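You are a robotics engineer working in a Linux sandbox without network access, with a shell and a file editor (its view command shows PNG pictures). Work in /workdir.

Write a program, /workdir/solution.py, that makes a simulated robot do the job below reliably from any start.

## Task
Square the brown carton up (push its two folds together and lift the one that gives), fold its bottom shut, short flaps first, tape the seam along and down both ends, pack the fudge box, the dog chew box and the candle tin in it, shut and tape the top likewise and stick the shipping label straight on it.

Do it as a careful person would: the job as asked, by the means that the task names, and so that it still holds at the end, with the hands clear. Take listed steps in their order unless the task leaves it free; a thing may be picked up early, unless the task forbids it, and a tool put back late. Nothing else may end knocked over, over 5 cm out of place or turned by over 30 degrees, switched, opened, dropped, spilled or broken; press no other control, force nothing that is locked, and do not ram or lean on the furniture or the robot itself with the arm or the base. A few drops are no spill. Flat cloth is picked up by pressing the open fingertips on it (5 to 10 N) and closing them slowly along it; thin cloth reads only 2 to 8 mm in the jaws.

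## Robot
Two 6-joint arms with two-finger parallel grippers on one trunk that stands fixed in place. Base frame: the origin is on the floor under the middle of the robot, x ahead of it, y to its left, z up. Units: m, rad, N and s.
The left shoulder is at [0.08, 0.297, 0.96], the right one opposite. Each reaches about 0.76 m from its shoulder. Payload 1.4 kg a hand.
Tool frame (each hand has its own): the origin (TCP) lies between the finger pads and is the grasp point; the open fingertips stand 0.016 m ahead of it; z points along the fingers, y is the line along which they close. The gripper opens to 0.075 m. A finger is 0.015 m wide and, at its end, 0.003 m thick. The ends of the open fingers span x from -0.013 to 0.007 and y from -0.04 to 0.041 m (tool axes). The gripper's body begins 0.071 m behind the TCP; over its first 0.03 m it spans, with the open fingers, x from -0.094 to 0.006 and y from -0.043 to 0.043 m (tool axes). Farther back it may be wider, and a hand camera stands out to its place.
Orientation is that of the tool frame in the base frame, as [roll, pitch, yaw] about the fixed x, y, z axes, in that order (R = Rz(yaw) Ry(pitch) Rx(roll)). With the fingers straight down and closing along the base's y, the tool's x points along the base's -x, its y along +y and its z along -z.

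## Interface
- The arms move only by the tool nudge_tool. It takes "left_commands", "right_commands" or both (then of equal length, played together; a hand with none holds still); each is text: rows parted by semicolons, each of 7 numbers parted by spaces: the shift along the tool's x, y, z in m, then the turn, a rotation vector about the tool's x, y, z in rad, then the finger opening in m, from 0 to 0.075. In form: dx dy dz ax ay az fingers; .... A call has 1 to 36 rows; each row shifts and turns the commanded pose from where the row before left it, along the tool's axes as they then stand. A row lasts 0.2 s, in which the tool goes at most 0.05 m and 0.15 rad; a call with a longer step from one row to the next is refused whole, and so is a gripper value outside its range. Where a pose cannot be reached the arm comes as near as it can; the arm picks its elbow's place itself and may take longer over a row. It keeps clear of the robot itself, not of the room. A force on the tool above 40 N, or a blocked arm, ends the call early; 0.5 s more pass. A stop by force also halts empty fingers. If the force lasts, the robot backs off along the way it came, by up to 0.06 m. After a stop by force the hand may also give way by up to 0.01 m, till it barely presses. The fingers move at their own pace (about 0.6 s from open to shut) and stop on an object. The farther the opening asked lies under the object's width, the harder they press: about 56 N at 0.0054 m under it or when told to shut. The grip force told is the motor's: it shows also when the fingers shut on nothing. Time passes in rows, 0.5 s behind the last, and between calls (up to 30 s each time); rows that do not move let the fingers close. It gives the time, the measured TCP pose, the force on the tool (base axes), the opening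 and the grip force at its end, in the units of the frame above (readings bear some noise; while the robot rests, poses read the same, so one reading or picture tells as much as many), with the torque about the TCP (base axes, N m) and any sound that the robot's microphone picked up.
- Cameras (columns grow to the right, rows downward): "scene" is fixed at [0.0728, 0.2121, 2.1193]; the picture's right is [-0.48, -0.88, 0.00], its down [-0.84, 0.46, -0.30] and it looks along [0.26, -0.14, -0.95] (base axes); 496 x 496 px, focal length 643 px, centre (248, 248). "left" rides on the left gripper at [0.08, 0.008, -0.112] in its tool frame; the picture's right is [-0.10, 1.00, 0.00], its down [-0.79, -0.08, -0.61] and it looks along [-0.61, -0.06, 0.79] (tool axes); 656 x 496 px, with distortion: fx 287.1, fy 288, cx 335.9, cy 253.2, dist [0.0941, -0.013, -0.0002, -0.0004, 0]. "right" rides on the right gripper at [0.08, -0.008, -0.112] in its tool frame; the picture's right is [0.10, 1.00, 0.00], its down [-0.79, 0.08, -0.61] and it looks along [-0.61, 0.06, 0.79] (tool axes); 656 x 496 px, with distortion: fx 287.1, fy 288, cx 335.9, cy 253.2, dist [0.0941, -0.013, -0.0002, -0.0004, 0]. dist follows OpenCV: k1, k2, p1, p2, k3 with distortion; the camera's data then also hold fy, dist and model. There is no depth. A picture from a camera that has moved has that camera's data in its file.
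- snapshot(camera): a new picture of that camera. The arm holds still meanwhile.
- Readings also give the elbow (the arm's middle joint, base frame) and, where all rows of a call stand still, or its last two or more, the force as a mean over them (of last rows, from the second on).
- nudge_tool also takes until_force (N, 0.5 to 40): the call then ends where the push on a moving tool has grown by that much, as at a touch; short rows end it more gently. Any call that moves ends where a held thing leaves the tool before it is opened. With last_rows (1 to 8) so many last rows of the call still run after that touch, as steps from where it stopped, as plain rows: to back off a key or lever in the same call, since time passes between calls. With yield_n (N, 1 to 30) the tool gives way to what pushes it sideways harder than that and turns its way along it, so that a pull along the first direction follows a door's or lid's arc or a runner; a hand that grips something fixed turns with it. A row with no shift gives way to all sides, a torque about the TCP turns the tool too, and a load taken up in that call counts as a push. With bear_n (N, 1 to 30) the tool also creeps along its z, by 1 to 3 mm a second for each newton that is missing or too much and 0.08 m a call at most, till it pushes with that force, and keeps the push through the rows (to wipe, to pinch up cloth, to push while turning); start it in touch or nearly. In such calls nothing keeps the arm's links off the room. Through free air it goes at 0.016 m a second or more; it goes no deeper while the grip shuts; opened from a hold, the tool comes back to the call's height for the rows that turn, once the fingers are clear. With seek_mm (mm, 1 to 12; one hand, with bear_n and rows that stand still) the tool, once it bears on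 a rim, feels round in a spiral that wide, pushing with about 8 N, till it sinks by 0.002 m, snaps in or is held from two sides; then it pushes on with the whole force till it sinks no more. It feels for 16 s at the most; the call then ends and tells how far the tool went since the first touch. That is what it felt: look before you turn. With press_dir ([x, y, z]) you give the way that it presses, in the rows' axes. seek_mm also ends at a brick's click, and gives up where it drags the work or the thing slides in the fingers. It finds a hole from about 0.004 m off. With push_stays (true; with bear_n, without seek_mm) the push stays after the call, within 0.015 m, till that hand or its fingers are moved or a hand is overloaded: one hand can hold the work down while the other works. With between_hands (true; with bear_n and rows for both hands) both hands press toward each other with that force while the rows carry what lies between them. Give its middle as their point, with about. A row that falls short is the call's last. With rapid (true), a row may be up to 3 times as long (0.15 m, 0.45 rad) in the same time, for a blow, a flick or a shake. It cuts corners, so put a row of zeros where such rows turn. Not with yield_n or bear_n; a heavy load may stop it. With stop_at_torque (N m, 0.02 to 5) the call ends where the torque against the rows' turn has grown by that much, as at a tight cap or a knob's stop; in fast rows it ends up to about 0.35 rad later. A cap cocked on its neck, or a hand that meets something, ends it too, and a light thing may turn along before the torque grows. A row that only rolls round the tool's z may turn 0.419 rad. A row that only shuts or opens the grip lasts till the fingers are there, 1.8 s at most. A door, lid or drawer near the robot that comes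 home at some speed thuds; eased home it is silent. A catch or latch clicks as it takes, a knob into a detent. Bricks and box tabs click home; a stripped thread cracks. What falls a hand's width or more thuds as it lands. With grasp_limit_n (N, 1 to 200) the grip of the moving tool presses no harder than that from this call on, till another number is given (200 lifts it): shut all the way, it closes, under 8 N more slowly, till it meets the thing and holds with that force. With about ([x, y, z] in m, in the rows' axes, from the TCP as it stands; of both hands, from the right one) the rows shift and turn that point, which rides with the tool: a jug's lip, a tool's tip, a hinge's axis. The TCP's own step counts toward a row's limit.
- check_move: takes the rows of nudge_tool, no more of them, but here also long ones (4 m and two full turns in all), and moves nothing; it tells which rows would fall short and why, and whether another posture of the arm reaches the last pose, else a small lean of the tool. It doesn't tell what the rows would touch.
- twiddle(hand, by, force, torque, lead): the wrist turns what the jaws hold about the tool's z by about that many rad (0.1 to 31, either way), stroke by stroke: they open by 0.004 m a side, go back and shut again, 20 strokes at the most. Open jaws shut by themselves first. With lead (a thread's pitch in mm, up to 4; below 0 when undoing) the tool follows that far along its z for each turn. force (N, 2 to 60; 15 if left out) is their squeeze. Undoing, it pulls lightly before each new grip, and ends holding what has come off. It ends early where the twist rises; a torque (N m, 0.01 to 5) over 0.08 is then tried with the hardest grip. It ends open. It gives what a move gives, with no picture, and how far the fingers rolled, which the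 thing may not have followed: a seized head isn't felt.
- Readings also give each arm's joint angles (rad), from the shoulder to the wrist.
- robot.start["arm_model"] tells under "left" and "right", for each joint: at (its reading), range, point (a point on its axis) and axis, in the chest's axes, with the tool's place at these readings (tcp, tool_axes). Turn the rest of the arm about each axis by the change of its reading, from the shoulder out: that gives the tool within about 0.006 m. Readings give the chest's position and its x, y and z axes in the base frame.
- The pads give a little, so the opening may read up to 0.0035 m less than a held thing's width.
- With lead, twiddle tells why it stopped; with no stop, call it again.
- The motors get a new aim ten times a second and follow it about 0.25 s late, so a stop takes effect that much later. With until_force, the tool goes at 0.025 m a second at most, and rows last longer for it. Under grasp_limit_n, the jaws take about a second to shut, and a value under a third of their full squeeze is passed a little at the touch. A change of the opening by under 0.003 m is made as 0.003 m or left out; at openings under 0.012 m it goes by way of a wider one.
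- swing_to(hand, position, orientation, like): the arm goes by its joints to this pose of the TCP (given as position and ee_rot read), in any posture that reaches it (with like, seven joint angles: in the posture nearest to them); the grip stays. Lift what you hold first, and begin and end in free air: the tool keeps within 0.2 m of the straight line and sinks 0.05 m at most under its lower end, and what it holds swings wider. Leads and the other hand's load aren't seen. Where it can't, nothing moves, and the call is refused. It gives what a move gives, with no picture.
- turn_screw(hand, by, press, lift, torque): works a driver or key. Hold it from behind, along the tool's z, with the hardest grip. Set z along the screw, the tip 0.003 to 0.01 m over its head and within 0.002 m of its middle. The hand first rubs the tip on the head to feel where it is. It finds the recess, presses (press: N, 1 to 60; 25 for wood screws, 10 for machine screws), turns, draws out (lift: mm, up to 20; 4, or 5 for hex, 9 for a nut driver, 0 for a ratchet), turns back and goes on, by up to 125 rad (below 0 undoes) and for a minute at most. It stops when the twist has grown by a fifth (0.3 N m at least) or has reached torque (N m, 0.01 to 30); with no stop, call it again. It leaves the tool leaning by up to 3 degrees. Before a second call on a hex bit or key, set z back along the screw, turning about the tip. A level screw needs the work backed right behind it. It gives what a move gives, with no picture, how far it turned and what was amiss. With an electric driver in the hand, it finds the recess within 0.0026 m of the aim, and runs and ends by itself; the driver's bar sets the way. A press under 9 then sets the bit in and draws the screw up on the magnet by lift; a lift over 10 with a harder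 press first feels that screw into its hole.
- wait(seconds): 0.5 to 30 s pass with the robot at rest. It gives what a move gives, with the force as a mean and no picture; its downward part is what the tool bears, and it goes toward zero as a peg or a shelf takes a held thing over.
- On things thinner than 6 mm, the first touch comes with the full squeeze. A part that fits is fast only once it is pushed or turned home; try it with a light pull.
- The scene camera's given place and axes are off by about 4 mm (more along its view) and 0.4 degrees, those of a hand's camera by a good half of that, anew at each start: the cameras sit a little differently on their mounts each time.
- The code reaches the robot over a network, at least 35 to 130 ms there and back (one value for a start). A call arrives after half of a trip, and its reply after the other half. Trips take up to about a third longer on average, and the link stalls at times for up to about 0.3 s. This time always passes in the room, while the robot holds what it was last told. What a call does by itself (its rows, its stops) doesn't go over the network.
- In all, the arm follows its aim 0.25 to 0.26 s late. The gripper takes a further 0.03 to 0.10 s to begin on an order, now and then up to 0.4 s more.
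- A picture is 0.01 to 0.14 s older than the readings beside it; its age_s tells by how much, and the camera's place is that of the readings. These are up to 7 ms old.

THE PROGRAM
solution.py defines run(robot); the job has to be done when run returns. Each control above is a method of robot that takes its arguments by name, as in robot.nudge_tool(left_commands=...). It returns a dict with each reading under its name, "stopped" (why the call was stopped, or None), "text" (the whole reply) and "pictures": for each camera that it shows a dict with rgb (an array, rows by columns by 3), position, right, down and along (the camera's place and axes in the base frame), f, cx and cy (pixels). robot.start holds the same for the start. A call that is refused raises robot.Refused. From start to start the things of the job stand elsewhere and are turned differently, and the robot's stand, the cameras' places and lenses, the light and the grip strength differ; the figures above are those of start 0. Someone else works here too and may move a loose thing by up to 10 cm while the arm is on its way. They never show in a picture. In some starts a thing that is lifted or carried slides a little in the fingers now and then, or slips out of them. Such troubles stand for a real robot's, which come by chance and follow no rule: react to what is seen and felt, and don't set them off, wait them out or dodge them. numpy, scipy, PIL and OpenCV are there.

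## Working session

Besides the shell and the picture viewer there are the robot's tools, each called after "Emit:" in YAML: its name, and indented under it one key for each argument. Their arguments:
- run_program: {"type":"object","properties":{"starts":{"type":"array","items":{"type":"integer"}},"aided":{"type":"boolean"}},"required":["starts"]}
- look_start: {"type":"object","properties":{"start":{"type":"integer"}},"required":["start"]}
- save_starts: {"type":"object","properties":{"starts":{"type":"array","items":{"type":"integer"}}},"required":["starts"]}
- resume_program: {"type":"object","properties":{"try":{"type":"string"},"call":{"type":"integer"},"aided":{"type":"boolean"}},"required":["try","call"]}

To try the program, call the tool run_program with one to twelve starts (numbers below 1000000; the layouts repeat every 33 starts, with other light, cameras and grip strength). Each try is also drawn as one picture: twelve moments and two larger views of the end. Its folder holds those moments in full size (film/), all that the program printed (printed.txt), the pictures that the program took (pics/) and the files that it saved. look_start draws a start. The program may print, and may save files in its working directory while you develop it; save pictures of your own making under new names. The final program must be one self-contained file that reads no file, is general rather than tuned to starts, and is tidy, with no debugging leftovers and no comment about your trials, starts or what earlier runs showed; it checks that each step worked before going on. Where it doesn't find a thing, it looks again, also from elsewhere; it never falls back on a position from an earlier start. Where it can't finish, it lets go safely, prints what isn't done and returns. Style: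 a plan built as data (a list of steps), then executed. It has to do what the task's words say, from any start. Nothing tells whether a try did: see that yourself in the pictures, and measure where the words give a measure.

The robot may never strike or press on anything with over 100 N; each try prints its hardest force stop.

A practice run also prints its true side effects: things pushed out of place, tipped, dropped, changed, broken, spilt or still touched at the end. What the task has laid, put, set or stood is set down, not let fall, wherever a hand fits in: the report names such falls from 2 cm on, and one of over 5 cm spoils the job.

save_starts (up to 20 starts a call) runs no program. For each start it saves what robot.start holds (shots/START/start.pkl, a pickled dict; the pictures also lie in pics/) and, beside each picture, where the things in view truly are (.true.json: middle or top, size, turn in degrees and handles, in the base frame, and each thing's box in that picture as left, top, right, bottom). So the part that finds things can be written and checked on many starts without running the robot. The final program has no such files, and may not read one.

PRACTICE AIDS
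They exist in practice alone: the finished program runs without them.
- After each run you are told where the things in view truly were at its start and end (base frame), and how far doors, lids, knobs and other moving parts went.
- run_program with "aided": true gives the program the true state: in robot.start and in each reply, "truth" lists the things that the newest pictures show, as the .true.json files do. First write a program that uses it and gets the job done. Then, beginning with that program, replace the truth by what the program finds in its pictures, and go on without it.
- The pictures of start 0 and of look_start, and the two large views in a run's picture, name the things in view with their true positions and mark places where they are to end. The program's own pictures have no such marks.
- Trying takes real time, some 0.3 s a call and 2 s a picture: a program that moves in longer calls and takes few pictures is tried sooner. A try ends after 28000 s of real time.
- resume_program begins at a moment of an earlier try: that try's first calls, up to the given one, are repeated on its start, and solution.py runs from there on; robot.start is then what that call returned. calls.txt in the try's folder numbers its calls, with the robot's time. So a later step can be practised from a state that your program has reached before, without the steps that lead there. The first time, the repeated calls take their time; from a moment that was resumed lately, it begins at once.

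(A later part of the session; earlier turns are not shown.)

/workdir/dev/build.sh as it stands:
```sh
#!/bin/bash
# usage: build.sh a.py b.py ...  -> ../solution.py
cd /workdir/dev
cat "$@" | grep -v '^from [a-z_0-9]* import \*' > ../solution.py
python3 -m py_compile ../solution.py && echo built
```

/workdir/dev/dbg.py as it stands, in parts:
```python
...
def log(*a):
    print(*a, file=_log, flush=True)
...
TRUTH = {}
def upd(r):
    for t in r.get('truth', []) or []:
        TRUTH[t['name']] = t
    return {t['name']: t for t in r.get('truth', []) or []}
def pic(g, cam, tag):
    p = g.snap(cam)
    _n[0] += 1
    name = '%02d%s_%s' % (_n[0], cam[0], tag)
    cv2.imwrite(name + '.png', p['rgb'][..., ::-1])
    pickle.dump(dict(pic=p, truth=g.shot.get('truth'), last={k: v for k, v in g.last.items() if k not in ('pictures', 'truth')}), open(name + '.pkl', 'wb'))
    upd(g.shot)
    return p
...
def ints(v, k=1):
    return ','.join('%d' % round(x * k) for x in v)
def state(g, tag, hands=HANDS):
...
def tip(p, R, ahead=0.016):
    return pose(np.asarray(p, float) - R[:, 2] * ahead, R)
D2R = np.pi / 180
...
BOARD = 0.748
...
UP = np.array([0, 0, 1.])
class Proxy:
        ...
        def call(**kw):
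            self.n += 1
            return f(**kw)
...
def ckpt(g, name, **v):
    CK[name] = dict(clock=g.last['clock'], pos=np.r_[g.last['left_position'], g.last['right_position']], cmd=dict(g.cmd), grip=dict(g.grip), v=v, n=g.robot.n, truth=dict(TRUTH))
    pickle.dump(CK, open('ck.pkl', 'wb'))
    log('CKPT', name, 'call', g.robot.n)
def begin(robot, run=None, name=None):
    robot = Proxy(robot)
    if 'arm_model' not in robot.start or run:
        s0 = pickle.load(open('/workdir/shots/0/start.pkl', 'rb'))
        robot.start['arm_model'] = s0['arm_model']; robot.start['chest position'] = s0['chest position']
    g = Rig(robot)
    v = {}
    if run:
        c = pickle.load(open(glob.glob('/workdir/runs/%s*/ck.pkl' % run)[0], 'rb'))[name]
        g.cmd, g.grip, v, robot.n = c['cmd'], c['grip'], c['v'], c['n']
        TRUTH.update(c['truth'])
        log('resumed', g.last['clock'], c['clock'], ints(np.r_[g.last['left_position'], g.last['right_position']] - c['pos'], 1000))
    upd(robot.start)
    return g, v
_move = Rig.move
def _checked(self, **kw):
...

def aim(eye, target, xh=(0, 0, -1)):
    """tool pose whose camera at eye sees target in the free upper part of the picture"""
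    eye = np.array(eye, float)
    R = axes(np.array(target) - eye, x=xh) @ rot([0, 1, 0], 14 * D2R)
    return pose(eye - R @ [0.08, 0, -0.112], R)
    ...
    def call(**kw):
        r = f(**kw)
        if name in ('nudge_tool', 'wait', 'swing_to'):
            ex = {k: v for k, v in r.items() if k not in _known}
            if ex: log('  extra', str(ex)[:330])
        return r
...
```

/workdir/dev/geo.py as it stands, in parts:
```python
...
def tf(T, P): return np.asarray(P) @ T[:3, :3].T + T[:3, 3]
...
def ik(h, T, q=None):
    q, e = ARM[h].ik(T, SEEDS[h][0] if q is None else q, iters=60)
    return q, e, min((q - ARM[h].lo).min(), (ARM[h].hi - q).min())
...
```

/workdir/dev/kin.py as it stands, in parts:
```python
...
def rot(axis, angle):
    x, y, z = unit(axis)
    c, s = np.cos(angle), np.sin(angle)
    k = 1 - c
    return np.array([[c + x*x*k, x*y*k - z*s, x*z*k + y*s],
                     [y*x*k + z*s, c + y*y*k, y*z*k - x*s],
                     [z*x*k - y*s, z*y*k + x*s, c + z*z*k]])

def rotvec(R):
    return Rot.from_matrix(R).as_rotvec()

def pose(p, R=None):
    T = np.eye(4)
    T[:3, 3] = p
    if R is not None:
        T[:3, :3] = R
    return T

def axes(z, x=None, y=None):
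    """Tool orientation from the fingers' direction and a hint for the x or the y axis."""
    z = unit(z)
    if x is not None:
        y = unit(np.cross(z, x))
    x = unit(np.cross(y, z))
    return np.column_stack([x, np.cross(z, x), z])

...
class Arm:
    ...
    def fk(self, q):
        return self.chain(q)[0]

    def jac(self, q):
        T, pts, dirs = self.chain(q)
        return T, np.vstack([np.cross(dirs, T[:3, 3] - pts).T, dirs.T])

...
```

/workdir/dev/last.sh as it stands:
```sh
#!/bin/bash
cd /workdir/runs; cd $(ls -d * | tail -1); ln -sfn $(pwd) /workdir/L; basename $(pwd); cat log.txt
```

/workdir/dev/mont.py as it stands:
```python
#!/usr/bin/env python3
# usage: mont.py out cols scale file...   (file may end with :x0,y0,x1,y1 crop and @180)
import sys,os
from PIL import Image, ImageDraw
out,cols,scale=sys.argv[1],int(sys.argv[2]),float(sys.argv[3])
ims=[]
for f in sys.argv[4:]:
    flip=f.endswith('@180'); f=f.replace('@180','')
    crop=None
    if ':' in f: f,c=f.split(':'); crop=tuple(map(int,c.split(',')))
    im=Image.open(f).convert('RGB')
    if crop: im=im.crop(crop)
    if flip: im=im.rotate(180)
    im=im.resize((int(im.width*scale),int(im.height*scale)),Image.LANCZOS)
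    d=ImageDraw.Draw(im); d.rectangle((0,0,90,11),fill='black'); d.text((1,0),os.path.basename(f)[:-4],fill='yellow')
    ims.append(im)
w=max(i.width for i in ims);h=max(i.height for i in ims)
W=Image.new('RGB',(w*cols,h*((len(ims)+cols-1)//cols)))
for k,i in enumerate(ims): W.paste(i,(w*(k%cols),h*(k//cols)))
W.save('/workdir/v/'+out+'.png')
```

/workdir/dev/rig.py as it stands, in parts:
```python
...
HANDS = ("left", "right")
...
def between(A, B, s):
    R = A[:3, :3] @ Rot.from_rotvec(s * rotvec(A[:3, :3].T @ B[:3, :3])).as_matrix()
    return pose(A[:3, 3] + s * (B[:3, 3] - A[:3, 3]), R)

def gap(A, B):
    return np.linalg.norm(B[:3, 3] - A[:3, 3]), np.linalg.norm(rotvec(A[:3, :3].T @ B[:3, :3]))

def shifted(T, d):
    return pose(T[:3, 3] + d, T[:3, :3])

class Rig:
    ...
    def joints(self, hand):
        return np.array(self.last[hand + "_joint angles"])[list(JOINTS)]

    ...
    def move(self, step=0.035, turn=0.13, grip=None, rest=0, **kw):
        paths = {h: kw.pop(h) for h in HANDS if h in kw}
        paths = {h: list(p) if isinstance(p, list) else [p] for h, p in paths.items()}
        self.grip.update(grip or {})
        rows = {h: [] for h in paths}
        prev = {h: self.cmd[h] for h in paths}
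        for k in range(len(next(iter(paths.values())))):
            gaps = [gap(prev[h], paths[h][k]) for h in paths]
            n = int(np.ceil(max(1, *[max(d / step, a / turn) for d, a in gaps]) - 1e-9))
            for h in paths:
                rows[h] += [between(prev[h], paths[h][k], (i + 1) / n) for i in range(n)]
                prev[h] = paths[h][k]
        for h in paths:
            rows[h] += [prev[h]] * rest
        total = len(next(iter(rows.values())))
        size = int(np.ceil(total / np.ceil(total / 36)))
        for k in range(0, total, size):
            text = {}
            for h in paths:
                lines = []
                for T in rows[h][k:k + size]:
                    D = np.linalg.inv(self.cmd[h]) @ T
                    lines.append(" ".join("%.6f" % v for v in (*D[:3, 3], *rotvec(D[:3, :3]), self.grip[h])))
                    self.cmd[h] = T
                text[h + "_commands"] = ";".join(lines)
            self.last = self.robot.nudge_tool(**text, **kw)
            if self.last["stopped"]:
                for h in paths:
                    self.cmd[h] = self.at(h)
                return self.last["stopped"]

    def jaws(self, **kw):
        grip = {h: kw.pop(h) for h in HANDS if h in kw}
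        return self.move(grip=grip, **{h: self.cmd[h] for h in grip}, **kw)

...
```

View /workdir/v/a.png

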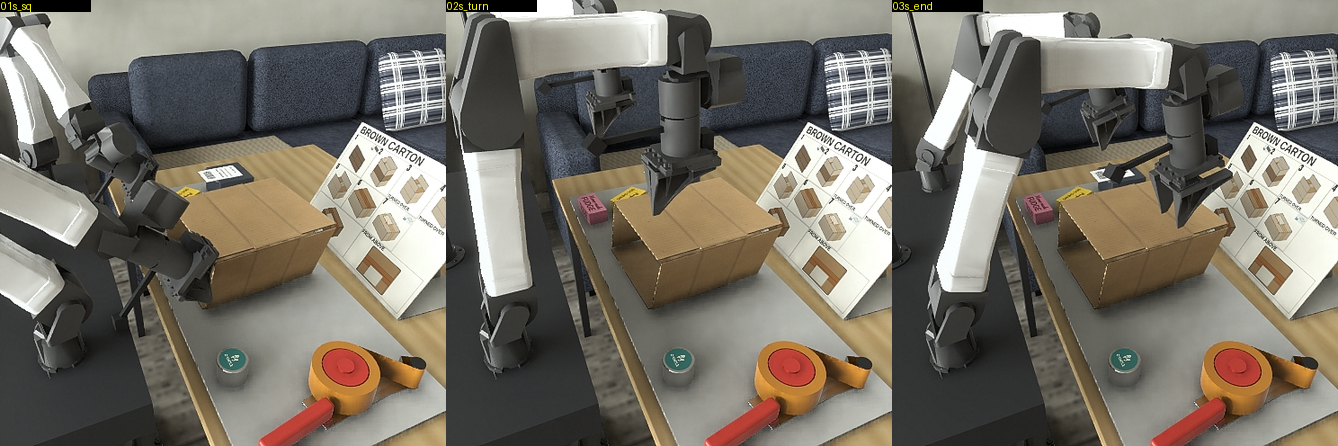

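```bash
cd /workdir
python3 - <<'E'
import json,glob
for s in range(33):
    T={}
    for f in glob.glob(f'shots/{s}/pics/*.true.json'):
        for t in json.load(open(f))['things']: T[t['name']]=t
    def c(n): 
        t=T.get(n); return '%4d,%4d,%4d'%(t['centre'][0]*1e3,t['centre'][1]*1e3,t['yaw']) if t else ' '*14
    print('%2d'%s,'|'.join(c(n) for n in ('grey packing board','brown carton','carton leaflet','fudge box','dog chew box','candle tin','red tape gun')), T['carton leaflet']['size'] if s<3 and 'carton leaflet' in T else '')
E
```

```text
 0  500, -64, -89| 474,  21, -89|              | 330, 222,  82| 449, 203,-130| 331,-306,  73|               
 1  500,  10, -90| 479, 146, -94|              | 360, 340, -86| 469, 383, 104| 335,-227,-177|               
 2  450, -40, -90| 529,  56, -87|              | 315, 282,  65| 447, 334,  -2| 390,-287,   3|               
 3  403, -75, -89| 376,   9, -89|              | 256, 251, -85| 384, 221,  47| 275,-343, -89|               
 4               | 426,  51, -89|              | 325, 339, -99| 422, 280, 111| 320,-300, -89| 445,-409,  11 
 5  404, -28, -89| 377,  56, -89|              | 257, 299, -85| 371, 252, 134| 274,-296, -89|               
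 6  493,-130, -90| 469, -45, -90|              | 333, 142, 103| 471, 183, -15| 356,-394, -90|               
 7  550, -40, -90| 525,  45, -90|              | 410, 290, -86| 496, 324,  79| 395,-283,  96|               
 8  447,-142, -90| 396, -39, -78|              | 289, 183,-113| 428, 235,  55| 312,-407, -90|               
 9  499,  30, -89| 473, 115, -89|              | 345, 295,  89| 443, 304, -97| 368,-237, -89|               
10  550, -40, -90| 525,  45, -90|              | 410, 290, -86| 523, 312,   0| 415,-305, -90|               
11  450, -90, -90| 425,  -5, -90|              | 310, 240, -86| 418, 236,-146| 315,-355, -90|               
12  550,-168, -89| 524, -83, -89|              | 391, 120, -80| 523, 186,  40| 419,-435, -89|               
13  495, -16, -91| 470,  69, -91|              | 358, 315, -87| 482, 276, -87| 357,-280, -91|               
14  450,-140, -90| 425, -55, -90|              | 307, 233,-120| 426, 133,-128| 391,-380, -90|               
15  548,-145, -90| 523, -60, -90|              | 409, 185, -86| 504, 185, -92| 412,-410, -90|               
16               | 371,  33, -89|              | 303, 320,  98| 398, 189,   0| 265,-319, -89| 390,-428,  11 
17  450, -90, -90| 433, -21, -86|              | 301, 209,  69| 407, 167,  93| 315,-355, -90|               
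18               | 427,  84, -89|              | 276, 284, -90| 371, 293,-166| 322,-268, -89| 447,-377,  11 
19  550, -40, -90| 529,  81, -85|              | 399, 281, 129| 541, 323,-124| 533,-270,  77|               
20  450,-140, -90| 425, -55, -90|              | 279, 237, -89| 433, 219, -70| 315,-405, -90|               
21  500,-190, -90| 475,-105, -90|              | 351,  77, 150| 490, 164,  31| 333,-428,  86| 489,-566,  10 
22  506,-148, -89| 479, -63, -89|              | 351, 204,-103| 490, 152,-177| 376,-416, -89|               
23  500,  10, -90| 475,  95, -90|              | 360, 340, -86| 488, 359,-172| 364,-226,  -4|               
24  453, -41, -89| 526,  42, -95|              | 302, 251,-171| 433, 309,-156| 285,   7,  33|               
25  450,-140, -90| 425, -55, -90|              | 286, 138, -90| 444, 221,-129| 315,-405, -90|               
26  447, -94, -89| 470,  -2, -91|              | 313, 286,  90| 408, 218,  75| 316,-361, -89| 442,-470,  11 
27  453,-172, -89| 427, -87, -89|              | 309, 157, -85| 411, 106,  87| 320,-438, -89|               
28               | 475,  45, -90|              | 338, 305,  64| 468, 263,-138| 365,-305, -90| 489,-416,  10 
29  456, -24, -89| 428,  60, -89|              | 295, 210,   3| 402, 304, -91| 327,-293, -89|               
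30  457,  -3, -89| 430,  81, -89|              | 309, 324, -85| 433, 260,  90| 328,-271, -89|               
31  449,-168, -89| 387,-117,  -3|              | 278, 158,  84| 410, 121,-179| 316,-434, -89|               
32  546, -41, -90| 521,  44, -90|              | 392, 317, -87| 535, 284, -64| 412,-306, -90|               
```

```bash
cd /workdir/dev; cat > e10.py <<'E'
from dbg import *
def hand(h,c,beta,half=.12):
    s=1 if h=='left' else -1; cam=-s; gam=23 if s>0 else 28
    b=beta*D2R; g=gam*D2R
    perp=np.array([np.cos(b),0,-np.sin(b)])
    z=np.array([0,-s,0])*np.cos(g)+perp*np.sin(g)
    x=cam*(np.array([0,-s,0])*np.sin(g)-perp*np.cos(g))
    return tip(np.array(c)+np.array([0,s*half,0]),axes(z,x=x))
def walls(g):
    log('   ',' '.join(n.split()[2][0]+':'+ints(t['centre'],1000) for n,t in upd(g.last).items() if n.endswith(' wall')))
def run(robot):
    g,v=begin(robot,'019','pre'); c=v['c']+[-.005,0,0]
    g.move(**{h:hand(h,c,20,half=.10) for h in HANDS},step=.01,rest=2); state(g,'squeeze'); walls(g)
    c2=np.array([.44,-.08,.955])
    g.move(**{h:hand(h,c2,20,half=.10) for h in HANDS},step=.015); state(g,'lift'); walls(g)
    for b in (35,50,70,90,105):
        g.move(**{h:hand(h,c2-UP*max(0,b-70)*.001,b,half=.10) for h in HANDS},turn=.07); state(g,'turn%d'%b); walls(g)
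    pic(g,'scene','turn')
    c3=np.array([.44,-.08,.88])
    g.move(**{h:hand(h,c3,110,half=.10) for h in HANDS},step=.01,rest=2); state(g,'down'); walls(g)
    g.move(**{h:hand(h,c3,110,half=.15) for h in HANDS},step=.01,rest=2); state(g,'open'); walls(g)
    ckpt(g,'stood')
    pic(g,'scene','end')
E
./build.sh kin.py rig.py dbg.py e10.py
```

```text
built
```

Emit:
resume_program:
  try: "019_start11"
  call: 16
  aided: true

```text
start 11: the program ran to its end; ended at 58 s after 11 calls; force stops 0; side effects: none; picture: runs/023_start11/film.png
truly, at the start (base frame, m): brown carton middle [0.425, -0.005, 0.75], turned -90.0 degrees; fudge box middle [0.31, 0.24, 0.766], turned -86.0 degrees; brown carton inside top [0.38, -0.005, 0.836], turned -90.0 degrees; dog chew box middle [0.418, 0.236, 0.768], turned -146.0 degrees; candle tin middle [0.315, -0.355, 0.768], turned -90.0 degrees; shipping label middle [0.545, 0.26, 0.823], turned -90.0 degrees; brown carton left bottom flap middle [0.335, 0.03, 0.757], turned to 0.0 degrees (shut 90.0, open 0.0); brown carton back bottom flap middle [0.331, -0.175, 0.76], turned to 0.0 degrees (shut 90.0, open 0.0); brown carton front bottom flap middle [0.331, -0.005, 0.75], turned to 0.0 degrees (shut 90.0, open 0.0); brown carton left wall middle [0.425, 0.03, 0.757], turned to 2.0 degrees (shut 90.0, open 0.0); label feeder middle [0.571, 0.26, 0.785], turned -90.0 degrees; brown carton right bottom flap middle [0.335, -0.21, 0.753], turned to -0.0 degrees (shut 90.0, open 0.0); brown carton back wall middle [0.425, -0.175, 0.76], turned to 178.0 degrees (shut 90.0, open 0.0); brown carton left top flap middle [0.515, 0.03, 0.757], turned to 0.0 degrees (shut 90.0, open 0.0); grey packing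 board middle [0.45, -0.09, 0.744], turned -90.0 degrees; brown carton right wall middle [0.425, -0.21, 0.753], turned to 2.0 degrees (shut 90.0, open 0.0)
truly, at the end (base frame, m): brown carton middle [0.413, 0.045, 0.75], turned -83.0 degrees; fudge box middle [0.31, 0.24, 0.766], turned -86.0 degrees; brown carton inside top [0.368, 0.04, 0.836], turned -83.0 degrees; dog chew box middle [0.418, 0.236, 0.768], turned -146.0 degrees; candle tin middle [0.315, -0.355, 0.768], turned -90.0 degrees; brown carton left wall middle [0.406, 0.098, 0.805], turned to 37.4 degrees (shut 90.0, open 0.0); brown carton right wall middle [0.435, -0.142, 0.802], turned to 37.4 degrees (shut 90.0, open 0.0); brown carton left bottom flap middle [0.317, 0.088, 0.805], turned to 0.0 degrees (shut 90.0, open 0.0); brown carton back wall middle [0.428, -0.089, 0.857], turned to 142.6 degrees (shut 90.0, open 0.0); brown carton right bottom flap middle [0.345, -0.153, 0.802], turned to -0.0 degrees (shut 90.0, open 0.0); brown carton right top flap middle [0.524, -0.132, 0.802], turned to -0.0 degrees (shut 90.0, open 0.0); brown carton back bottom flap middle [0.335, -0.1, 0.857], turned to 0.1 degrees (shut 90.0, open 0.0); brown carton front bottom flap middle [0.319, 0.034, 0.75], turned to 0.5 degrees (shut 90.0, open 0.0); brown carton back top flap middle [0.522, -0.078, 0.857], turned to 0.1 degrees (shut 90.0, open 0.0); grey packing board middle [0.45, -0.091, 0.744], turned -90.0 degrees; label feeder middle [0.571, 0.26, 0.785], turned -90.0 degrees
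truly, parts that move: brown carton left bottom flap turns from 90 (shut) to 0 (open) degrees: 0 at the start, 0 to 0 on the way, 0 at the end; brown carton back bottom flap turns from 90 (shut) to 0 (open) degrees: 0 at the start, 0 to 0.1 on the way, 0.1 at the end; brown carton front bottom flap turns from 90 (shut) to 0 (open) degrees: 0 at the start, 0 to 0.7 on the way, 0.5 at the end; brown carton left wall turns from 90 (shut) to 0 (open) degrees: 2 at the start, 2 to 135 on the way, 37.4 at the end; brown carton right bottom flap turns from 90 (shut) to 0 (open) degrees: -0 at the start, -0 to -0 on the way, -0 at the end; brown carton back wall turns from 90 (shut) to 0 (open) degrees: 178 at the start, 45 to 178 on the way, 142.6 at the end; brown carton left top flap turns from 90 (shut) to 0 (open) degrees: 0 at the start, 0 to 0 on the way, 0 at the end; brown carton right wall turns from 90 (shut) to 0 (open) degrees: 2 at the start, 2 to 135 on the way, 37.4 at the end
```

```bash
cd /workdir; dev/last.sh | cut -c1-300;  python3 dev/mont.py a 3 0.9 L/0*.png
```

```text
023_start11
resumed 41.6 41.6 0,0,0,0,0,0
  !unreach left 441,26,833 0.003 [ 0.45  0.85  2.44 -1.54  0.84 -1.37]
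squeeze t44 C[468,-84,750 y-89 t0] G[439,-466,777 y10 t0] L[545,260,823 y-90 t0] Fu[310,240,766 y-86 t0] Ti[315,-355,768 y-90 t0] bb=0 fb=1 lb=0 rb=0 bt=0 rt=0 W=90 |l 466,55,842 e25,29,9 r1,-3,8 F-1,10,4 w74.7 |r 452,-222,839 e12,-19,6 r-1,-2,-3 F-1,-10,3 w74.5
    l:465,38,837 r:471,-206,837 b:468,-84,923
lift t46 C[450,-72,852 y-87 t6] W=84 |l 451,64,935 e17,30,-22 r3,2,8 F-1,7,-5 w75.0 |r 442,-211,953 e9,-17,-5 r-1,0,-4 F2,-8,-2 w74.7
    l:446,48,929 r:461,-195,950 b:457,-75,1026
turn35 t48 C[441,-71,807 y-84 t27] W=60 |l 437,47,938 e2,13,-20 r2,3,3 F-1,3,-2 w75.0 |r 440,-201,955 e6,-7,-4 r-1,0,-2 F0,-1,0 w74.7
    r:456,-182,949 l:433,33,838 b:448,-78,980
turn50 t49 C[438,-60,810 y-82 t31] W=51 |l 436,36,955 e0,2,-5 r1,0,1 F-1,1,0 w75.0 |r 436,-195,960 e1,-1,0 r0,0,-1 F0,-1,0 w74.7
    r:454,-175,957 l:426,33,836 b:441,-82,982
turn70 t51 C[426,-31,772 y-86 t10] W=70 |l 436,35,962 e-1,0,1 r0,-1,0 F-5,0,0 w75.0 |r 438,-196,961 e0,-2,-1 r0,0,0 F-3,1,0 w74.7
    r:435,-165,879 b:428,-59,943 l:419,75,836
turn90 t52 C[424,-6,750 y-88 t0] fb=0 W=69 |l 440,35,942 e0,0,0 r0,0,0 F-3,-1,0 w75.0 |r 441,-193,945 e1,1,2 r0,0,0 F-3,2,1 w74.7
    b:427,-66,913 l:420,86,832 r:431,-158,831
turn105 t54 W=57 |l 440,33,926 e-2,-2,0 r0,-1,0 F2,0,0 w75.0 |r 441,-194,928 e-1,1,0 r0,-1,0 F-2,1,1 w74.7
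    b:428,-99,896 l:421,69,824 r:432,-174,822
down t56 C[414,31,750 y-86 t0] W=38 |l 440,35,888 e-2,0,2 r0,0,0 F-2,0,1 w75.0 |r 442,-194,891 e-1,0,4 r0,-1,0 F-3,1,1 w74.7
    l:410,85,805 r:428,-157,802 b:424,-103,857
  !unreach right 443,-244,887 0.002 [-0.27  0.99  1.33  1.54  0.63  1.13]
open t58 C[413,45,750 y-83 t0] W=37 |l 439,85,885 e-3,0,-1 r0,0,0 F-1,-1,0 w75.0 |r 444,-241,888 e1,3,1 r0,-1,0 F-3,2,1 w74.7
    l:406,98,805 r:435,-142,802 b:428,-89,857
CKPT stood call 26
```

View /workdir/v/a.png

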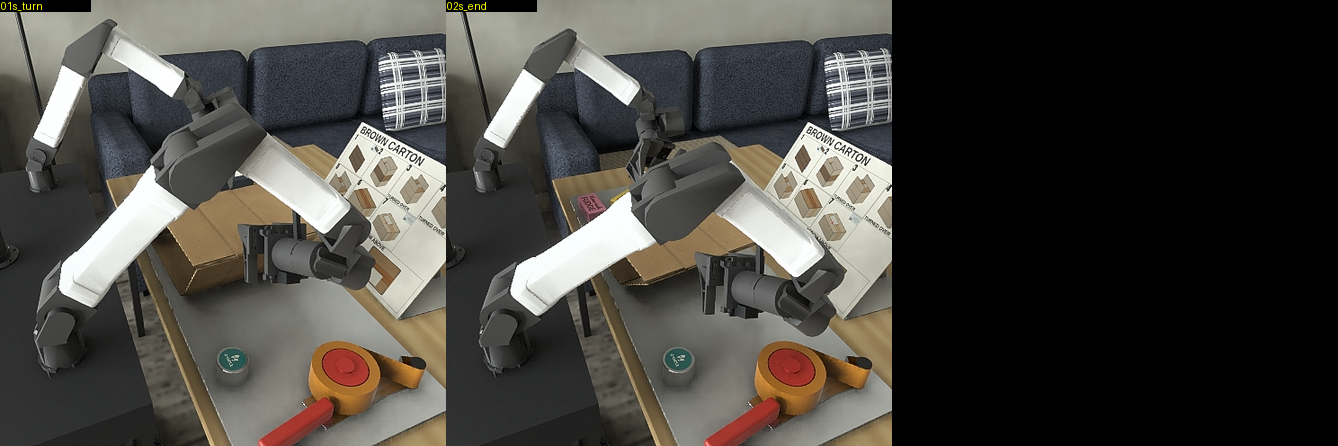

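```bash
cd /workdir/dev
cat > t4.py <<'E'
from geo import *
def best(h,T):
    b=(-9,None)
    a=np.arctan2(T[1,3]-(.3 if h=='left' else -.3),T[0,3]-.15)
    for s in ([a,.3,1.7,0,1.57,0],[a,.3,2.3,-1,1.57+a,0],[a,.3,2.3,-1,1.57-a,0]):
        q,e,m=ik(h,T,np.array(s))
        if e<.001 and m>b[0]: b=(m,q)
        if b[0]>.05: break
    c=tf(T,[[.08,0,-.112]])[0]
    if c[0]<.195 and c[2]<.925: return (-9,None)
    return b
def R(b,psi,s): return rot([0,1,0],b*D2R)@axes([np.cos(psi*D2R),-s*np.sin(psi*D2R),0],x=[0,0,-1])
if __name__=='__main__':
 print('beta -10..130')
 for psi in (25,40,55):
  for x,z in ((.31,.84),(.33,.84),(.35,.84),(.38,.92),(.40,.99),(.45,.98)):
    print(psi,'%.3f %.2f'%(x,z),*[h[0]+' '+''.join('.' if m<0 else str(min(9,int(m*10))) for m in [best(h,pose([x,-.08+s*(.118+.06*np.sin(psi*D2R)),z],R(b,psi,s)))[0] for b in range(-10,131,10)]) for h,s in (('left',1),('right',-1))])
E
python3 t4.py
```

```text
beta -10..130
25 0.310 0.84 l ........7898642 r ........5786431
25 0.330 0.84 l ...123467997531 r .....1346886420
25 0.350 0.84 l ...234578997530 r ....0235787531.
25 0.380 0.92 l ..23568998631.. r ..01356886420..
25 0.400 0.99 l 034679997520... r .1246798531....
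25 0.450 0.98 l 04578999641.... r .2457998530....
40 0.310 0.84 l ....1..45788764 r ....0..46776421
40 0.330 0.84 l ....12356788753 r ...012356875420
40 0.350 0.84 l ...023457888752 r ...013467875310
40 0.380 0.92 l ..234578997531. r ..12457776420..
40 0.400 0.99 l 0345689986420.. r .2356777531....
40 0.450 0.98 l 035689998630... r .3567777520....
55 0.310 0.84 l ....11235665544 r ..0123445564321
55 0.330 0.84 l ....12345665544 r ..1223445564310
55 0.350 0.84 l ....23456665554 r ..123344555421.
55 0.380 0.92 l ..2345676665531 r ..2233445421...
55 0.400 0.99 l 13456777666420. r .2233344310....
55 0.450 0.98 l 1467777666530.. r .333344431.....
```

```bash
cd /workdir/dev; cat > go.sh <<'E'
#!/bin/bash
# go.sh file.py RUN FROM TO : build a dev program that runs stages FROM..TO
cd /workdir/dev
python3 - "$@" <<'P'
import sys,pickle,glob
f,run,a,b=sys.argv[1:5]
open('_main.py','w').write('''
def run(robot):
    names=[s.__name__ for s in STAGES]; a=names.index(%r)
    g,v=begin(robot,%r,names[a-1]) if a else begin(robot)
    for s in STAGES[a:names.index(%r)+1]:
        log('==',s.__name__); s(g,v); ckpt(g,s.__name__,**v)
'''%(a,run,b))
if run!='-':
    d=glob.glob('/workdir/runs/%s*'%run)[0]
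    print(d.split('/')[-1],{k:c['n'] for k,c in pickle.load(open(d+'/ck.pkl','rb')).items()})
P
./build.sh kin.py rig.py dbg.py $1 _main.py
E
chmod +x go.sh; cat > p1.py <<'E'
from dbg import *
S=dict(left=1,right=-1); X=np.array([1.,0,0]); Y=np.array([0,1.,0])
def walls(g):
    log('   ',' '.join(n.split()[2][0]+':'+ints(t['centre'],1000) for n,t in upd(g.last).items() if n.endswith(' wall')))
def Rb(b): return axes([np.cos(b*D2R),0,-np.sin(b*D2R)],y=[0,1,0])
def square(g,v):
    c=np.array(TRUTH['brown carton']['centre']); yaw=TRUTH['brown carton']['yaw']*D2R
    u=np.array([np.cos(yaw),np.sin(yaw),0]); up=UP; c[2]=BOARD; fw=np.cross(up,u)
    def RLf(th): return axes(u*np.sin(th*D2R)-up*np.cos(th*D2R)+fw*0.35,x=[-1,0,0])
    def RRf(th): return axes(-u*np.sin(th*D2R)-up*np.cos(th*D2R),x=[-1,0,0])
    RL=RLf(38); RR=RRf(15)
    pl=c-u*0.13-fw*0.005; pr=c+u*0.31
    g.move(left=tip(pl+up*0.15,RL),right=tip(pr+up*0.15,RR),grip=dict(left=0,right=0))
    g.move(left=tip(pl-up*0.002,RL),right=tip(pr-up*0.002,RR),step=0.02)
    g.move(left=shifted(g.cmd['left'],u*0.025),right=shifted(g.cmd['right'],-u*0.04),step=0.008); state(g,'in',[])
    def at(a,D): return tip(c-u*.12+D*(u*np.cos(a*D2R)+up*np.sin(a*D2R))-up*0.002,RRf(15-a*0.4))
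    g.move(right=[at(4,0.39),at(15,0.39),at(25,0.39),at(30,0.39),at(30,0.35),at(33,0.31),at(35,0.28)],step=0.015); state(g,'sq',[])
    d=np.array([.483,-.11,BOARD])-c
    g.move(left=shifted(g.cmd['left'],up*.014-u*.012),step=.01)
    g.move(left=shifted(g.cmd['left'],d),right=shifted(g.cmd['right'],d),step=.01); state(g,'shift',[]); c=c+d
    g.move(right=[at(31,0.31),at(25,0.34),at(19,0.37),at(14,0.39),at(16,0.42)],step=0.015); state(g,'rel',[])
    W=TRUTH['brown carton right wall']['now']
    def hook(a,push=0.0,dz=0.0):
        c=np.array(TRUTH['brown carton']['centre']); c[2]=BOARD
        f=c+u*0.12+0.17*(u*np.cos(a*D2R)+up*np.sin(a*D2R))+up*0.006
        return tip(f-u*(0.017+push)+up*(dz-0.005),RRf(20+max(0,a-90)*.3))
    g.move(right=[shifted(g.cmd['right'],up*0.05),hook(W,-0.015,0.03),hook(W,-0.015,0)],grip=dict(right=.03))
    g.move(right=[hook(a,0.012,-0.002) for a in np.linspace(W,86,8)]+[hook(90,0.008,-0.025)],step=0.015); state(g,'hooked',[])
    g.move(left=shifted(g.cmd['left'],-u*0.19+up*0.18))
    g.move(right=[hook(a,0.004,-0.02+(a-100)/35*.012) for a in np.linspace(100,133,6)],step=0.015,rest=2); state(g,'top',[])
    g.move(right=[hook(a,-0.008,0.014) for a in np.linspace(133,65,8)],step=0.015); state(g,'back',[])
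    W=TRUTH['brown carton right wall']['now']*D2R
    v['c']=np.array(TRUTH['brown carton']['centre'])+.085*(u*np.cos(W)+up*np.sin(W)); v['u']=u
    g.move(right=shifted(g.cmd['right'],u*0.03+up*0.03))
def pinch(g,v):
    c,u=v['c'],v['u']; fw=np.cross(UP,u)
    P={h:c-fw*.115-u*S[h]*.12 for h in HANDS}
    g.move(**{h:[pose(P[h]+[-.0,S[h]*.07,.15],Rb(45)),pose(P[h]+[-.036,S[h]*.05,.02],Rb(33)),pose(P[h]+[-.038,0,.005],Rb(30)),pose(P[h],Rb(22))] for h in HANDS},grip=dict(left=.05,right=.05),step=.025,rest=1); state(g,'pre'); walls(g)
    g.jaws(left=0,right=0,grasp_limit_n=20); state(g,'pinch'); walls(g)
    v['p0']=(P['left']+P['right'])/2
def stand(g,v):
    p0=v['p0']; zp=p0[2]-BOARD
    def corner(a): return rot(Y,a*D2R)@np.array([-.25,0,zp])
    K0=p0-corner(0); K1=np.array([.45-.087,-.08,BOARD])
    def at(a,s,lift): return K0+(K1-K0)*s+corner(a)+UP*lift
    g.move(**{h:[pose(at(a,a/60*.8,.02*min(1,a/10))+Y*S[h]*.12,Rb(22+a)) for a in np.linspace(5,60,8)] for h in HANDS},step=.02,turn=.09,rest=2); state(g,'turn'); walls(g)
    pic(g,'scene','turn')
    g.move(**{h:pose(at(60,.9,-.008)+Y*S[h]*.12,Rb(82)) for h in HANDS},step=.01); state(g,'touch'); walls(g)
    g.jaws(left=0,right=0,grasp_limit_n=3); state(g,'light'); walls(g)
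    g.move(**{h:[pose(at(a,.9,-.008)+Y*S[h]*.12,Rb(82-(a-60)*.35)) for a in np.linspace(66,90,5)] for h in HANDS},step=.01,rest=2); state(g,'drag'); walls(g)
    g.jaws(left=.05,right=.05,grasp_limit_n=200); state(g,'open'); walls(g)
    pic(g,'scene','end')
STAGES=[square,pinch,stand]
E
./go.sh p1.py - square stand
```

```text
built
```

Emit:
run_program:
  starts: [11]
  aided: true

```text
start 11: the program ran to its end; ended at 47 s after 22 calls; force stops 0; side effects: none; picture: runs/024_start11/film.png
truly, at the start (base frame, m): brown carton middle [0.425, -0.005, 0.75], turned -90.0 degrees; fudge box middle [0.31, 0.24, 0.766], turned -86.0 degrees; brown carton inside top [0.38, -0.005, 0.836], turned -90.0 degrees; dog chew box middle [0.418, 0.236, 0.768], turned -146.0 degrees; candle tin middle [0.315, -0.355, 0.768], turned -90.0 degrees; shipping label middle [0.545, 0.26, 0.823], turned -90.0 degrees; brown carton left bottom flap middle [0.335, 0.03, 0.757], turned to 0.0 degrees (shut 90.0, open 0.0); brown carton back bottom flap middle [0.331, -0.175, 0.76], turned to 0.0 degrees (shut 90.0, open 0.0); brown carton front bottom flap middle [0.331, -0.005, 0.75], turned to 0.0 degrees (shut 90.0, open 0.0); brown carton left wall middle [0.425, 0.03, 0.757], turned to 2.0 degrees (shut 90.0, open 0.0); label feeder middle [0.571, 0.26, 0.785], turned -90.0 degrees; brown carton right bottom flap middle [0.335, -0.21, 0.753], turned to -0.0 degrees (shut 90.0, open 0.0); brown carton back wall middle [0.425, -0.175, 0.76], turned to 178.0 degrees (shut 90.0, open 0.0); brown carton left top flap middle [0.515, 0.03, 0.757], turned to 0.0 degrees (shut 90.0, open 0.0); grey packing board middle [0.45, -0.09, 0.744], turned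 -90.0 degrees; brown carton right wall middle [0.425, -0.21, 0.753], turned to 2.0 degrees (shut 90.0, open 0.0)
truly, at the end (base frame, m): brown carton middle [0.479, -0.104, 0.75], turned -89.0 degrees; fudge box middle [0.31, 0.24, 0.766], turned -86.0 degrees; brown carton inside top [0.434, -0.105, 0.836], turned -89.0 degrees; dog chew box middle [0.418, 0.236, 0.768], turned -146.0 degrees; candle tin middle [0.315, -0.355, 0.768], turned -90.0 degrees; shipping label middle [0.545, 0.26, 0.823], turned -90.0 degrees; brown carton back bottom flap middle [0.389, -0.272, 0.79], turned to 0.6 degrees (shut 90.0, open 0.0); brown carton back wall middle [0.483, -0.27, 0.791], turned to 167.4 degrees (shut 90.0, open 0.0); brown carton right bottom flap middle [0.394, -0.309, 0.768], turned to -0.0 degrees (shut 90.0, open 0.0); brown carton left bottom flap middle [0.388, -0.069, 0.772], turned to 0.0 degrees (shut 90.0, open 0.0); brown carton right wall middle [0.484, -0.307, 0.768], turned to 12.6 degrees (shut 90.0, open 0.0); brown carton left wall middle [0.478, -0.066, 0.772], turned to 12.6 degrees (shut 90.0, open 0.0); brown carton front bottom flap middle [0.385, -0.106, 0.75], turned to 0.8 degrees (shut 90.0, open 0.0); grey packing board middle [0.45, -0.091, 0.744], turned -90.0 degrees; brown carton back top flap middle [0.577, -0.267, 0.791], turned to 0.0 degrees (shut 90.0, open 0.0); brown carton right top flap middle [0.574, -0.305, 0.768], turned to -0.0 degrees (shut 90.0, open 0.0)
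truly, parts that move: brown carton left bottom flap turns from 90 (shut) to 0 (open) degrees: 0 at the start, 0 to 0 on the way, 0 at the end; brown carton back bottom flap turns from 90 (shut) to 0 (open) degrees: 0 at the start, 0 to 0.6 on the way, 0.6 at the end; brown carton front bottom flap turns from 90 (shut) to 0 (open) degrees: 0 at the start, 0 to 0.9 on the way, 0.8 at the end; brown carton left wall turns from 90 (shut) to 0 (open) degrees: 2 at the start, 2 to 94.3 on the way, 12.6 at the end; brown carton right bottom flap turns from 90 (shut) to 0 (open) degrees: -0 at the start, -0 to -0 on the way, -0 at the end; brown carton back wall turns from 90 (shut) to 0 (open) degrees: 178 at the start, 85.7 to 178 on the way, 167.4 at the end; brown carton left top flap turns from 90 (shut) to 0 (open) degrees: 0 at the start, 0 to 0 on the way, 0 at the end; brown carton right wall turns from 90 (shut) to 0 (open) degrees: 2 at the start, 2 to 94.3 on the way, 12.6 at the end
```

```bash
cd /workdir; dev/last.sh | cut -c1-300;  python3 dev/mont.py a 3 0.9 L/0*.png
```

```text
024_start11
== square
in t6 C[425,-5,750 y-90 t0] L[545,260,823 y-90 t0] Fu[310,240,766 y-86 t0] Do[418,236,768 y-146 t0] Ti[315,-355,768 y-90 t0] bb=0 lb=0 rb=0 bt=0 ft=0 lt=0 rt=0 W=2
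sq t12 C[420,-7,751 y-92 t0] W=92
shift t16 C[476,-104,750 y-88 t0]
rel t20 C[476,-105,750 y-88 t0] G[439,-466,777 y10 t0] W=32
  !unreach right 483,-396,928 0.027 [-0.25  0.99  0.58  1.54  1.43 -0.26]
  extra {'right hand out of reach, approached as far as the arm can': 'row 2 (row 2: joint 4 at its end (1 is at the shoulder); short by 0.008 m and 0.0 rad)'}
  extra {'right hand out of reach, approached as far as the arm can': 'row 8 (row 8: joint 4 at its end (1 is at the shoulder); short by 0.013 m and 0.0 rad)'}
hooked t23 C[476,-106,750 y-88 t0] fb=1
top t28
  extra {'right hand out of reach, approached as far as the arm can': 'row 7 (row 7: joint 4 at its end (1 is at the shoulder); short by 0.015 m and 0.035 rad)'}
back t30
  !unreach right 476,-324,962 0.060 [-0.17  0.93  0.56  1.54  1.23 -0.19]
  extra {'right hand out of reach, approached as far as the arm can': 'row 1 (row 1: joint 4 at its end (1 is at the shoulder); short by 0.018 m and 0.0 rad)'}
CKPT square call 13
== pinch
  !unreach right 361,-298,795 0.085 [ 0.01  0.69  3.05 -1.54  1.58  0.  ]
  extra {'right hand out of reach, approached as far as the arm can': 'row 15 (row 15: joint 3 at its end (1 is at the shoulder); short by 0.012 m and 0.017 rad)'}
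pre t35 C[477,-106,750 y-88 t0] W=18 |l 327,-8,818 e-34,50,23 r0,11,0 F1,0,2 w49.8 |r 335,-308,824 e-26,-10,30 r-4,11,-1 F2,-2,-1 w50.0
    b:481,-267,807 r:482,-307,777 l:476,-66,780
  !unreach right 361,-298,795 0.085 [ 0.01  0.69  3.05 -1.54  1.58  0.  ]
pinch t39 |l 326,-7,816 e-35,52,21 r0,11,0 F0,1,0 w0.0 |r 334,-308,823 e-27,-10,28 r-4,11,-1 F0,-1,1 w0.0
    b:481,-267,807 r:483,-307,777 l:476,-66,780
CKPT pinch call 15
== stand
  !unreach right 350,-292,827 0.017 [ 0.05  0.1   3.05 -1.15  1.62  0.02]
  extra {'left hand out of reach, approached as far as the arm can': "row 1 (row 1: the arm would meet the robot's body; short by 0.009 m and 0.017 rad)"}
turn t39 |l 324,-4,819 e-5,-24,-189 r0,-48,0 F1,0,-1 w0.0 |r 331,-305,838 e3,-85,-170 r-4,-46,1 F2,-2,-1 w0.0
    b:481,-267,807 r:483,-307,777 l:476,-66,780
touch t41 C[479,-104,750 y-89 t0] bb=1 W=13 |l 328,3,788 e25,-27,-192 r0,-48,0 F0,-1,1 w0.0 |r 335,-299,802 e32,-89,-178 r-4,-46,1 F0,-1,2 w0.0
    b:483,-270,791 r:484,-307,769 l:478,-66,772
light t42 |l 328,3,788 e25,-27,-192 r0,-48,0 F-1,0,1 w0.0 |r 335,-299,801 e32,-89,-179 r-4,-46,1 F0,0,2 w0.0
    b:483,-270,791 r:484,-307,768 l:478,-66,772
drag t46 |l 408,6,886 e-27,-24,-105 r1,-48,0 F-1,1,0 w0.0 |r 416,-289,902 e-19,-79,-88 r-4,-46,1 F-2,0,0 w0.0
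    b:483,-270,791 r:484,-307,768 l:478,-66,772
open t47 |l 408,5,887 e-26,-25,-103 r0,-48,0 F0,0,0 w50.0 |r 416,-289,902 e-19,-79,-88 r-4,-46,2 F-1,0,0 w50.0
    b:483,-270,791 r:484,-307,768 l:478,-66,772
CKPT stand call 22
```

View /workdir/v/a.png

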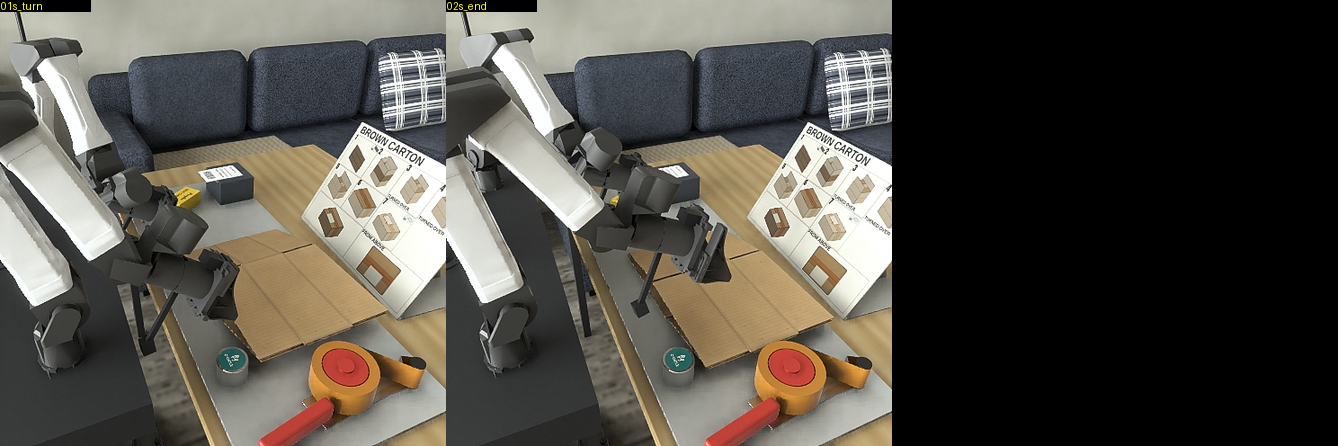

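```bash
cd /workdir/dev
python3 - <<'E'
s=open('kin.py').read()
a=s.index("    def ik(")
s=s[:a]+'''    def ik(self, T, q, margin=0.0, iters=40, lever=0.25):
        """Joint angles for a pose; lever weighs a radian of turn against a metre of shift."""
        lo, hi = self.lo + margin, self.hi - margin
        q = np.clip(q, lo, hi)
        w = np.array([1, 1, 1, lever, lever, lever])
        for _ in range(iters):
            F, J = self.jac(q)
            e = np.r_[T[:3, 3] - F[:3, 3], rotvec(T[:3, :3] @ F[:3, :3].T)] * w
            if np.linalg.norm(e) < 5e-5:
                break
            J = J * w[:, None]
            for _ in range(2):
                dq = np.linalg.solve(J.T @ J + 2e-5 * np.eye(6), J.T @ e)
                J[:, ((q <= lo) & (dq < 0)) | ((q >= hi) & (dq > 0))] = 0
            if np.abs(dq).max() < 1e-4:
                break
            q = np.clip(q + dq * min(1, 0.4 / np.abs(dq).max()), lo, hi)
        return q, float(np.linalg.norm(e))

    def nearest(self, T, q):
        """The pose itself if it is in reach, else the same place with the tool leaning."""
        q, miss = self.ik(T, q, margin=0.02)
        if miss < 3e-4:
            return T, q
        q, _ = self.ik(T, q, margin=0.02, lever=0.02)
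        return self.fk(q), q
'''
open('kin.py','w').write(s)
s=open('rig.py').read()
a=s.index("        total = len("); b=s.index("        size = ")
s=s[:a]+'''        for h in paths:
            q = self.joints(h)
            for i, T in enumerate(rows[h]):
                rows[h][i], q = self.arm[h].nearest(T, q)
            self.note(h, paths[h][-1], rows[h][-1])
        prev, fine = dict(self.cmd), {h: [] for h in paths}
        for k in range(len(next(iter(rows.values())))):
            n = int(max(max(d / 0.048, a / 0.145) for d, a in (gap(prev[h], rows[h][k]) for h in paths))) + 1
            for h in paths:
                fine[h] += [between(prev[h], rows[h][k], (i + 1) / n) for i in range(n)]
                prev[h] = rows[h][k]
        rows = fine
        total = len(next(iter(rows.values())))
'''+s[b:]
s=s.replace('''            if self.last["stopped"]:
                for h in paths:
                    self.cmd[h] = self.at(h)
                return self.last["stopped"]
''','''            why = self.last["stopped"] or next((v for k, v in self.last.items() if "out of reach" in k), None)
            if why:
                for h in paths:
                    self.cmd[h] = self.at(h)
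                return why

    def note(self, *a):
        pass
''')
open('rig.py','w').write(s)
s=open('dbg.py').read()
a=s.index("_move = Rig.move"); b=s.index("def aim(")
s=s[:a]+'''class Abort(Exception): pass
_move = Rig.move
def _checked(self, **kw):
    why = _move(self, **kw)
    if why and not any(k in kw for k in ('until_force', 'stop_at_torque')):
        state(self, 'ABORT ' + str(why)[:150]); pic(self, 'scene', 'abort'); raise Abort()
    return why
Rig.move = _checked
def _note(self, h, A, B):
    d, a = gap(A, B)
    if d > .002 or a > .03: log('  lean', h, ints(A[:3, 3], 1000), '%.0fmm %.0fdeg' % (d * 1000, np.degrees(a)))
Rig.note = _note

'''+s[b:]
open('dbg.py','w').write(s)
s=open('go.sh').read()
s=s.replace("        log('==',s.__name__); s(g,v); ckpt(g,s.__name__,**v)","        log('==',s.__name__)\n        try: s(g,v)\n        except Abort: return\n        except Exception:\n            import traceback; log(traceback.format_exc()[-600:]); return\n        ckpt(g,s.__name__,**v)")
open('go.sh','w').write(s)
s=open('p1.py').read()
a=s.index("    g.move(right=[at(31,0.31)"); b=s.index("    v['p0']=")
s=s[:a]+'''    v['c']=c; v['u']=u
def further(g,v):
    c,u=v['c'],v['u']; up=UP; fw=np.cross(UP,u)
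    def RRf(th): return axes(-u*np.sin(th*D2R)-up*np.cos(th*D2R)+fw*.2,x=[-1,0,0])
    def at(W):
        return tip(c+u*.125+.17*(u*np.cos(W*D2R)+up*np.sin(W*D2R))-up*.008,RRf(0))
    L=g.cmd['left']; p=L[:3,3]+L[:3,2]*.016
    g.move(left=tip(p-up*.003,axes(u*np.sin(55*D2R)-up*np.cos(55*D2R)+fw*0.35,x=[-1,0,0])),right=at(95),step=.01,turn=.06); state(g,'tilt')
    for W in (110,120,128):
        g.move(right=at(W),step=.01); state(g,'W%d'%W)
    pic(g,'scene','far')
    g.move(right=[at(W) for W in (115,100,85,70,55)]+[shifted(at(50),u*.03+up*.03)],step=.015); state(g,'back',[])
    g.move(left=shifted(g.cmd['left'],-u*.05+up*.08))
    W=TRUTH['brown carton right wall']['now']*D2R; v['W']=W
    v['c']=np.array(TRUTH['brown carton']['centre'])+.085*(u*np.cos(W)+up*np.sin(W))
def pinch(g,v):
    c,u=v['c'],v['u']; fw=np.cross(UP,u)
    P={h:c-fw*.12-u*S[h]*.12 for h in HANDS}
    Q=rot(X,(np.pi/2-v['W'])*.8)
    g.move(**{h:[pose(P[h]+[-.0,S[h]*.07,.15],Rb(45)),pose(P[h]+[-.032,S[h]*.05,.03],Q@Rb(30)),pose(P[h]+[-.034,0,.005],Q@Rb(28)),pose(P[h],Q@Rb(22))] for h in HANDS},grip=dict(left=.05,right=.05),step=.025,rest=1); state(g,'pre'); walls(g)
    pic(g,'scene','pre')
    g.jaws(left=0,right=0,grasp_limit_n=20); state(g,'pinch'); walls(g)
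    P={h:P[h]*[1,1,0]+UP*.838 for h in HANDS}
    g.move(**{h:pose(P[h],Rb(22)) for h in HANDS},turn=.08); state(g,'sq'); walls(g)
'''+s[b:].replace("[square,pinch","[square,further,pinch")
open('p1.py','w').write(s)
E
./go.sh p1.py - square stand
```

```text
built
```

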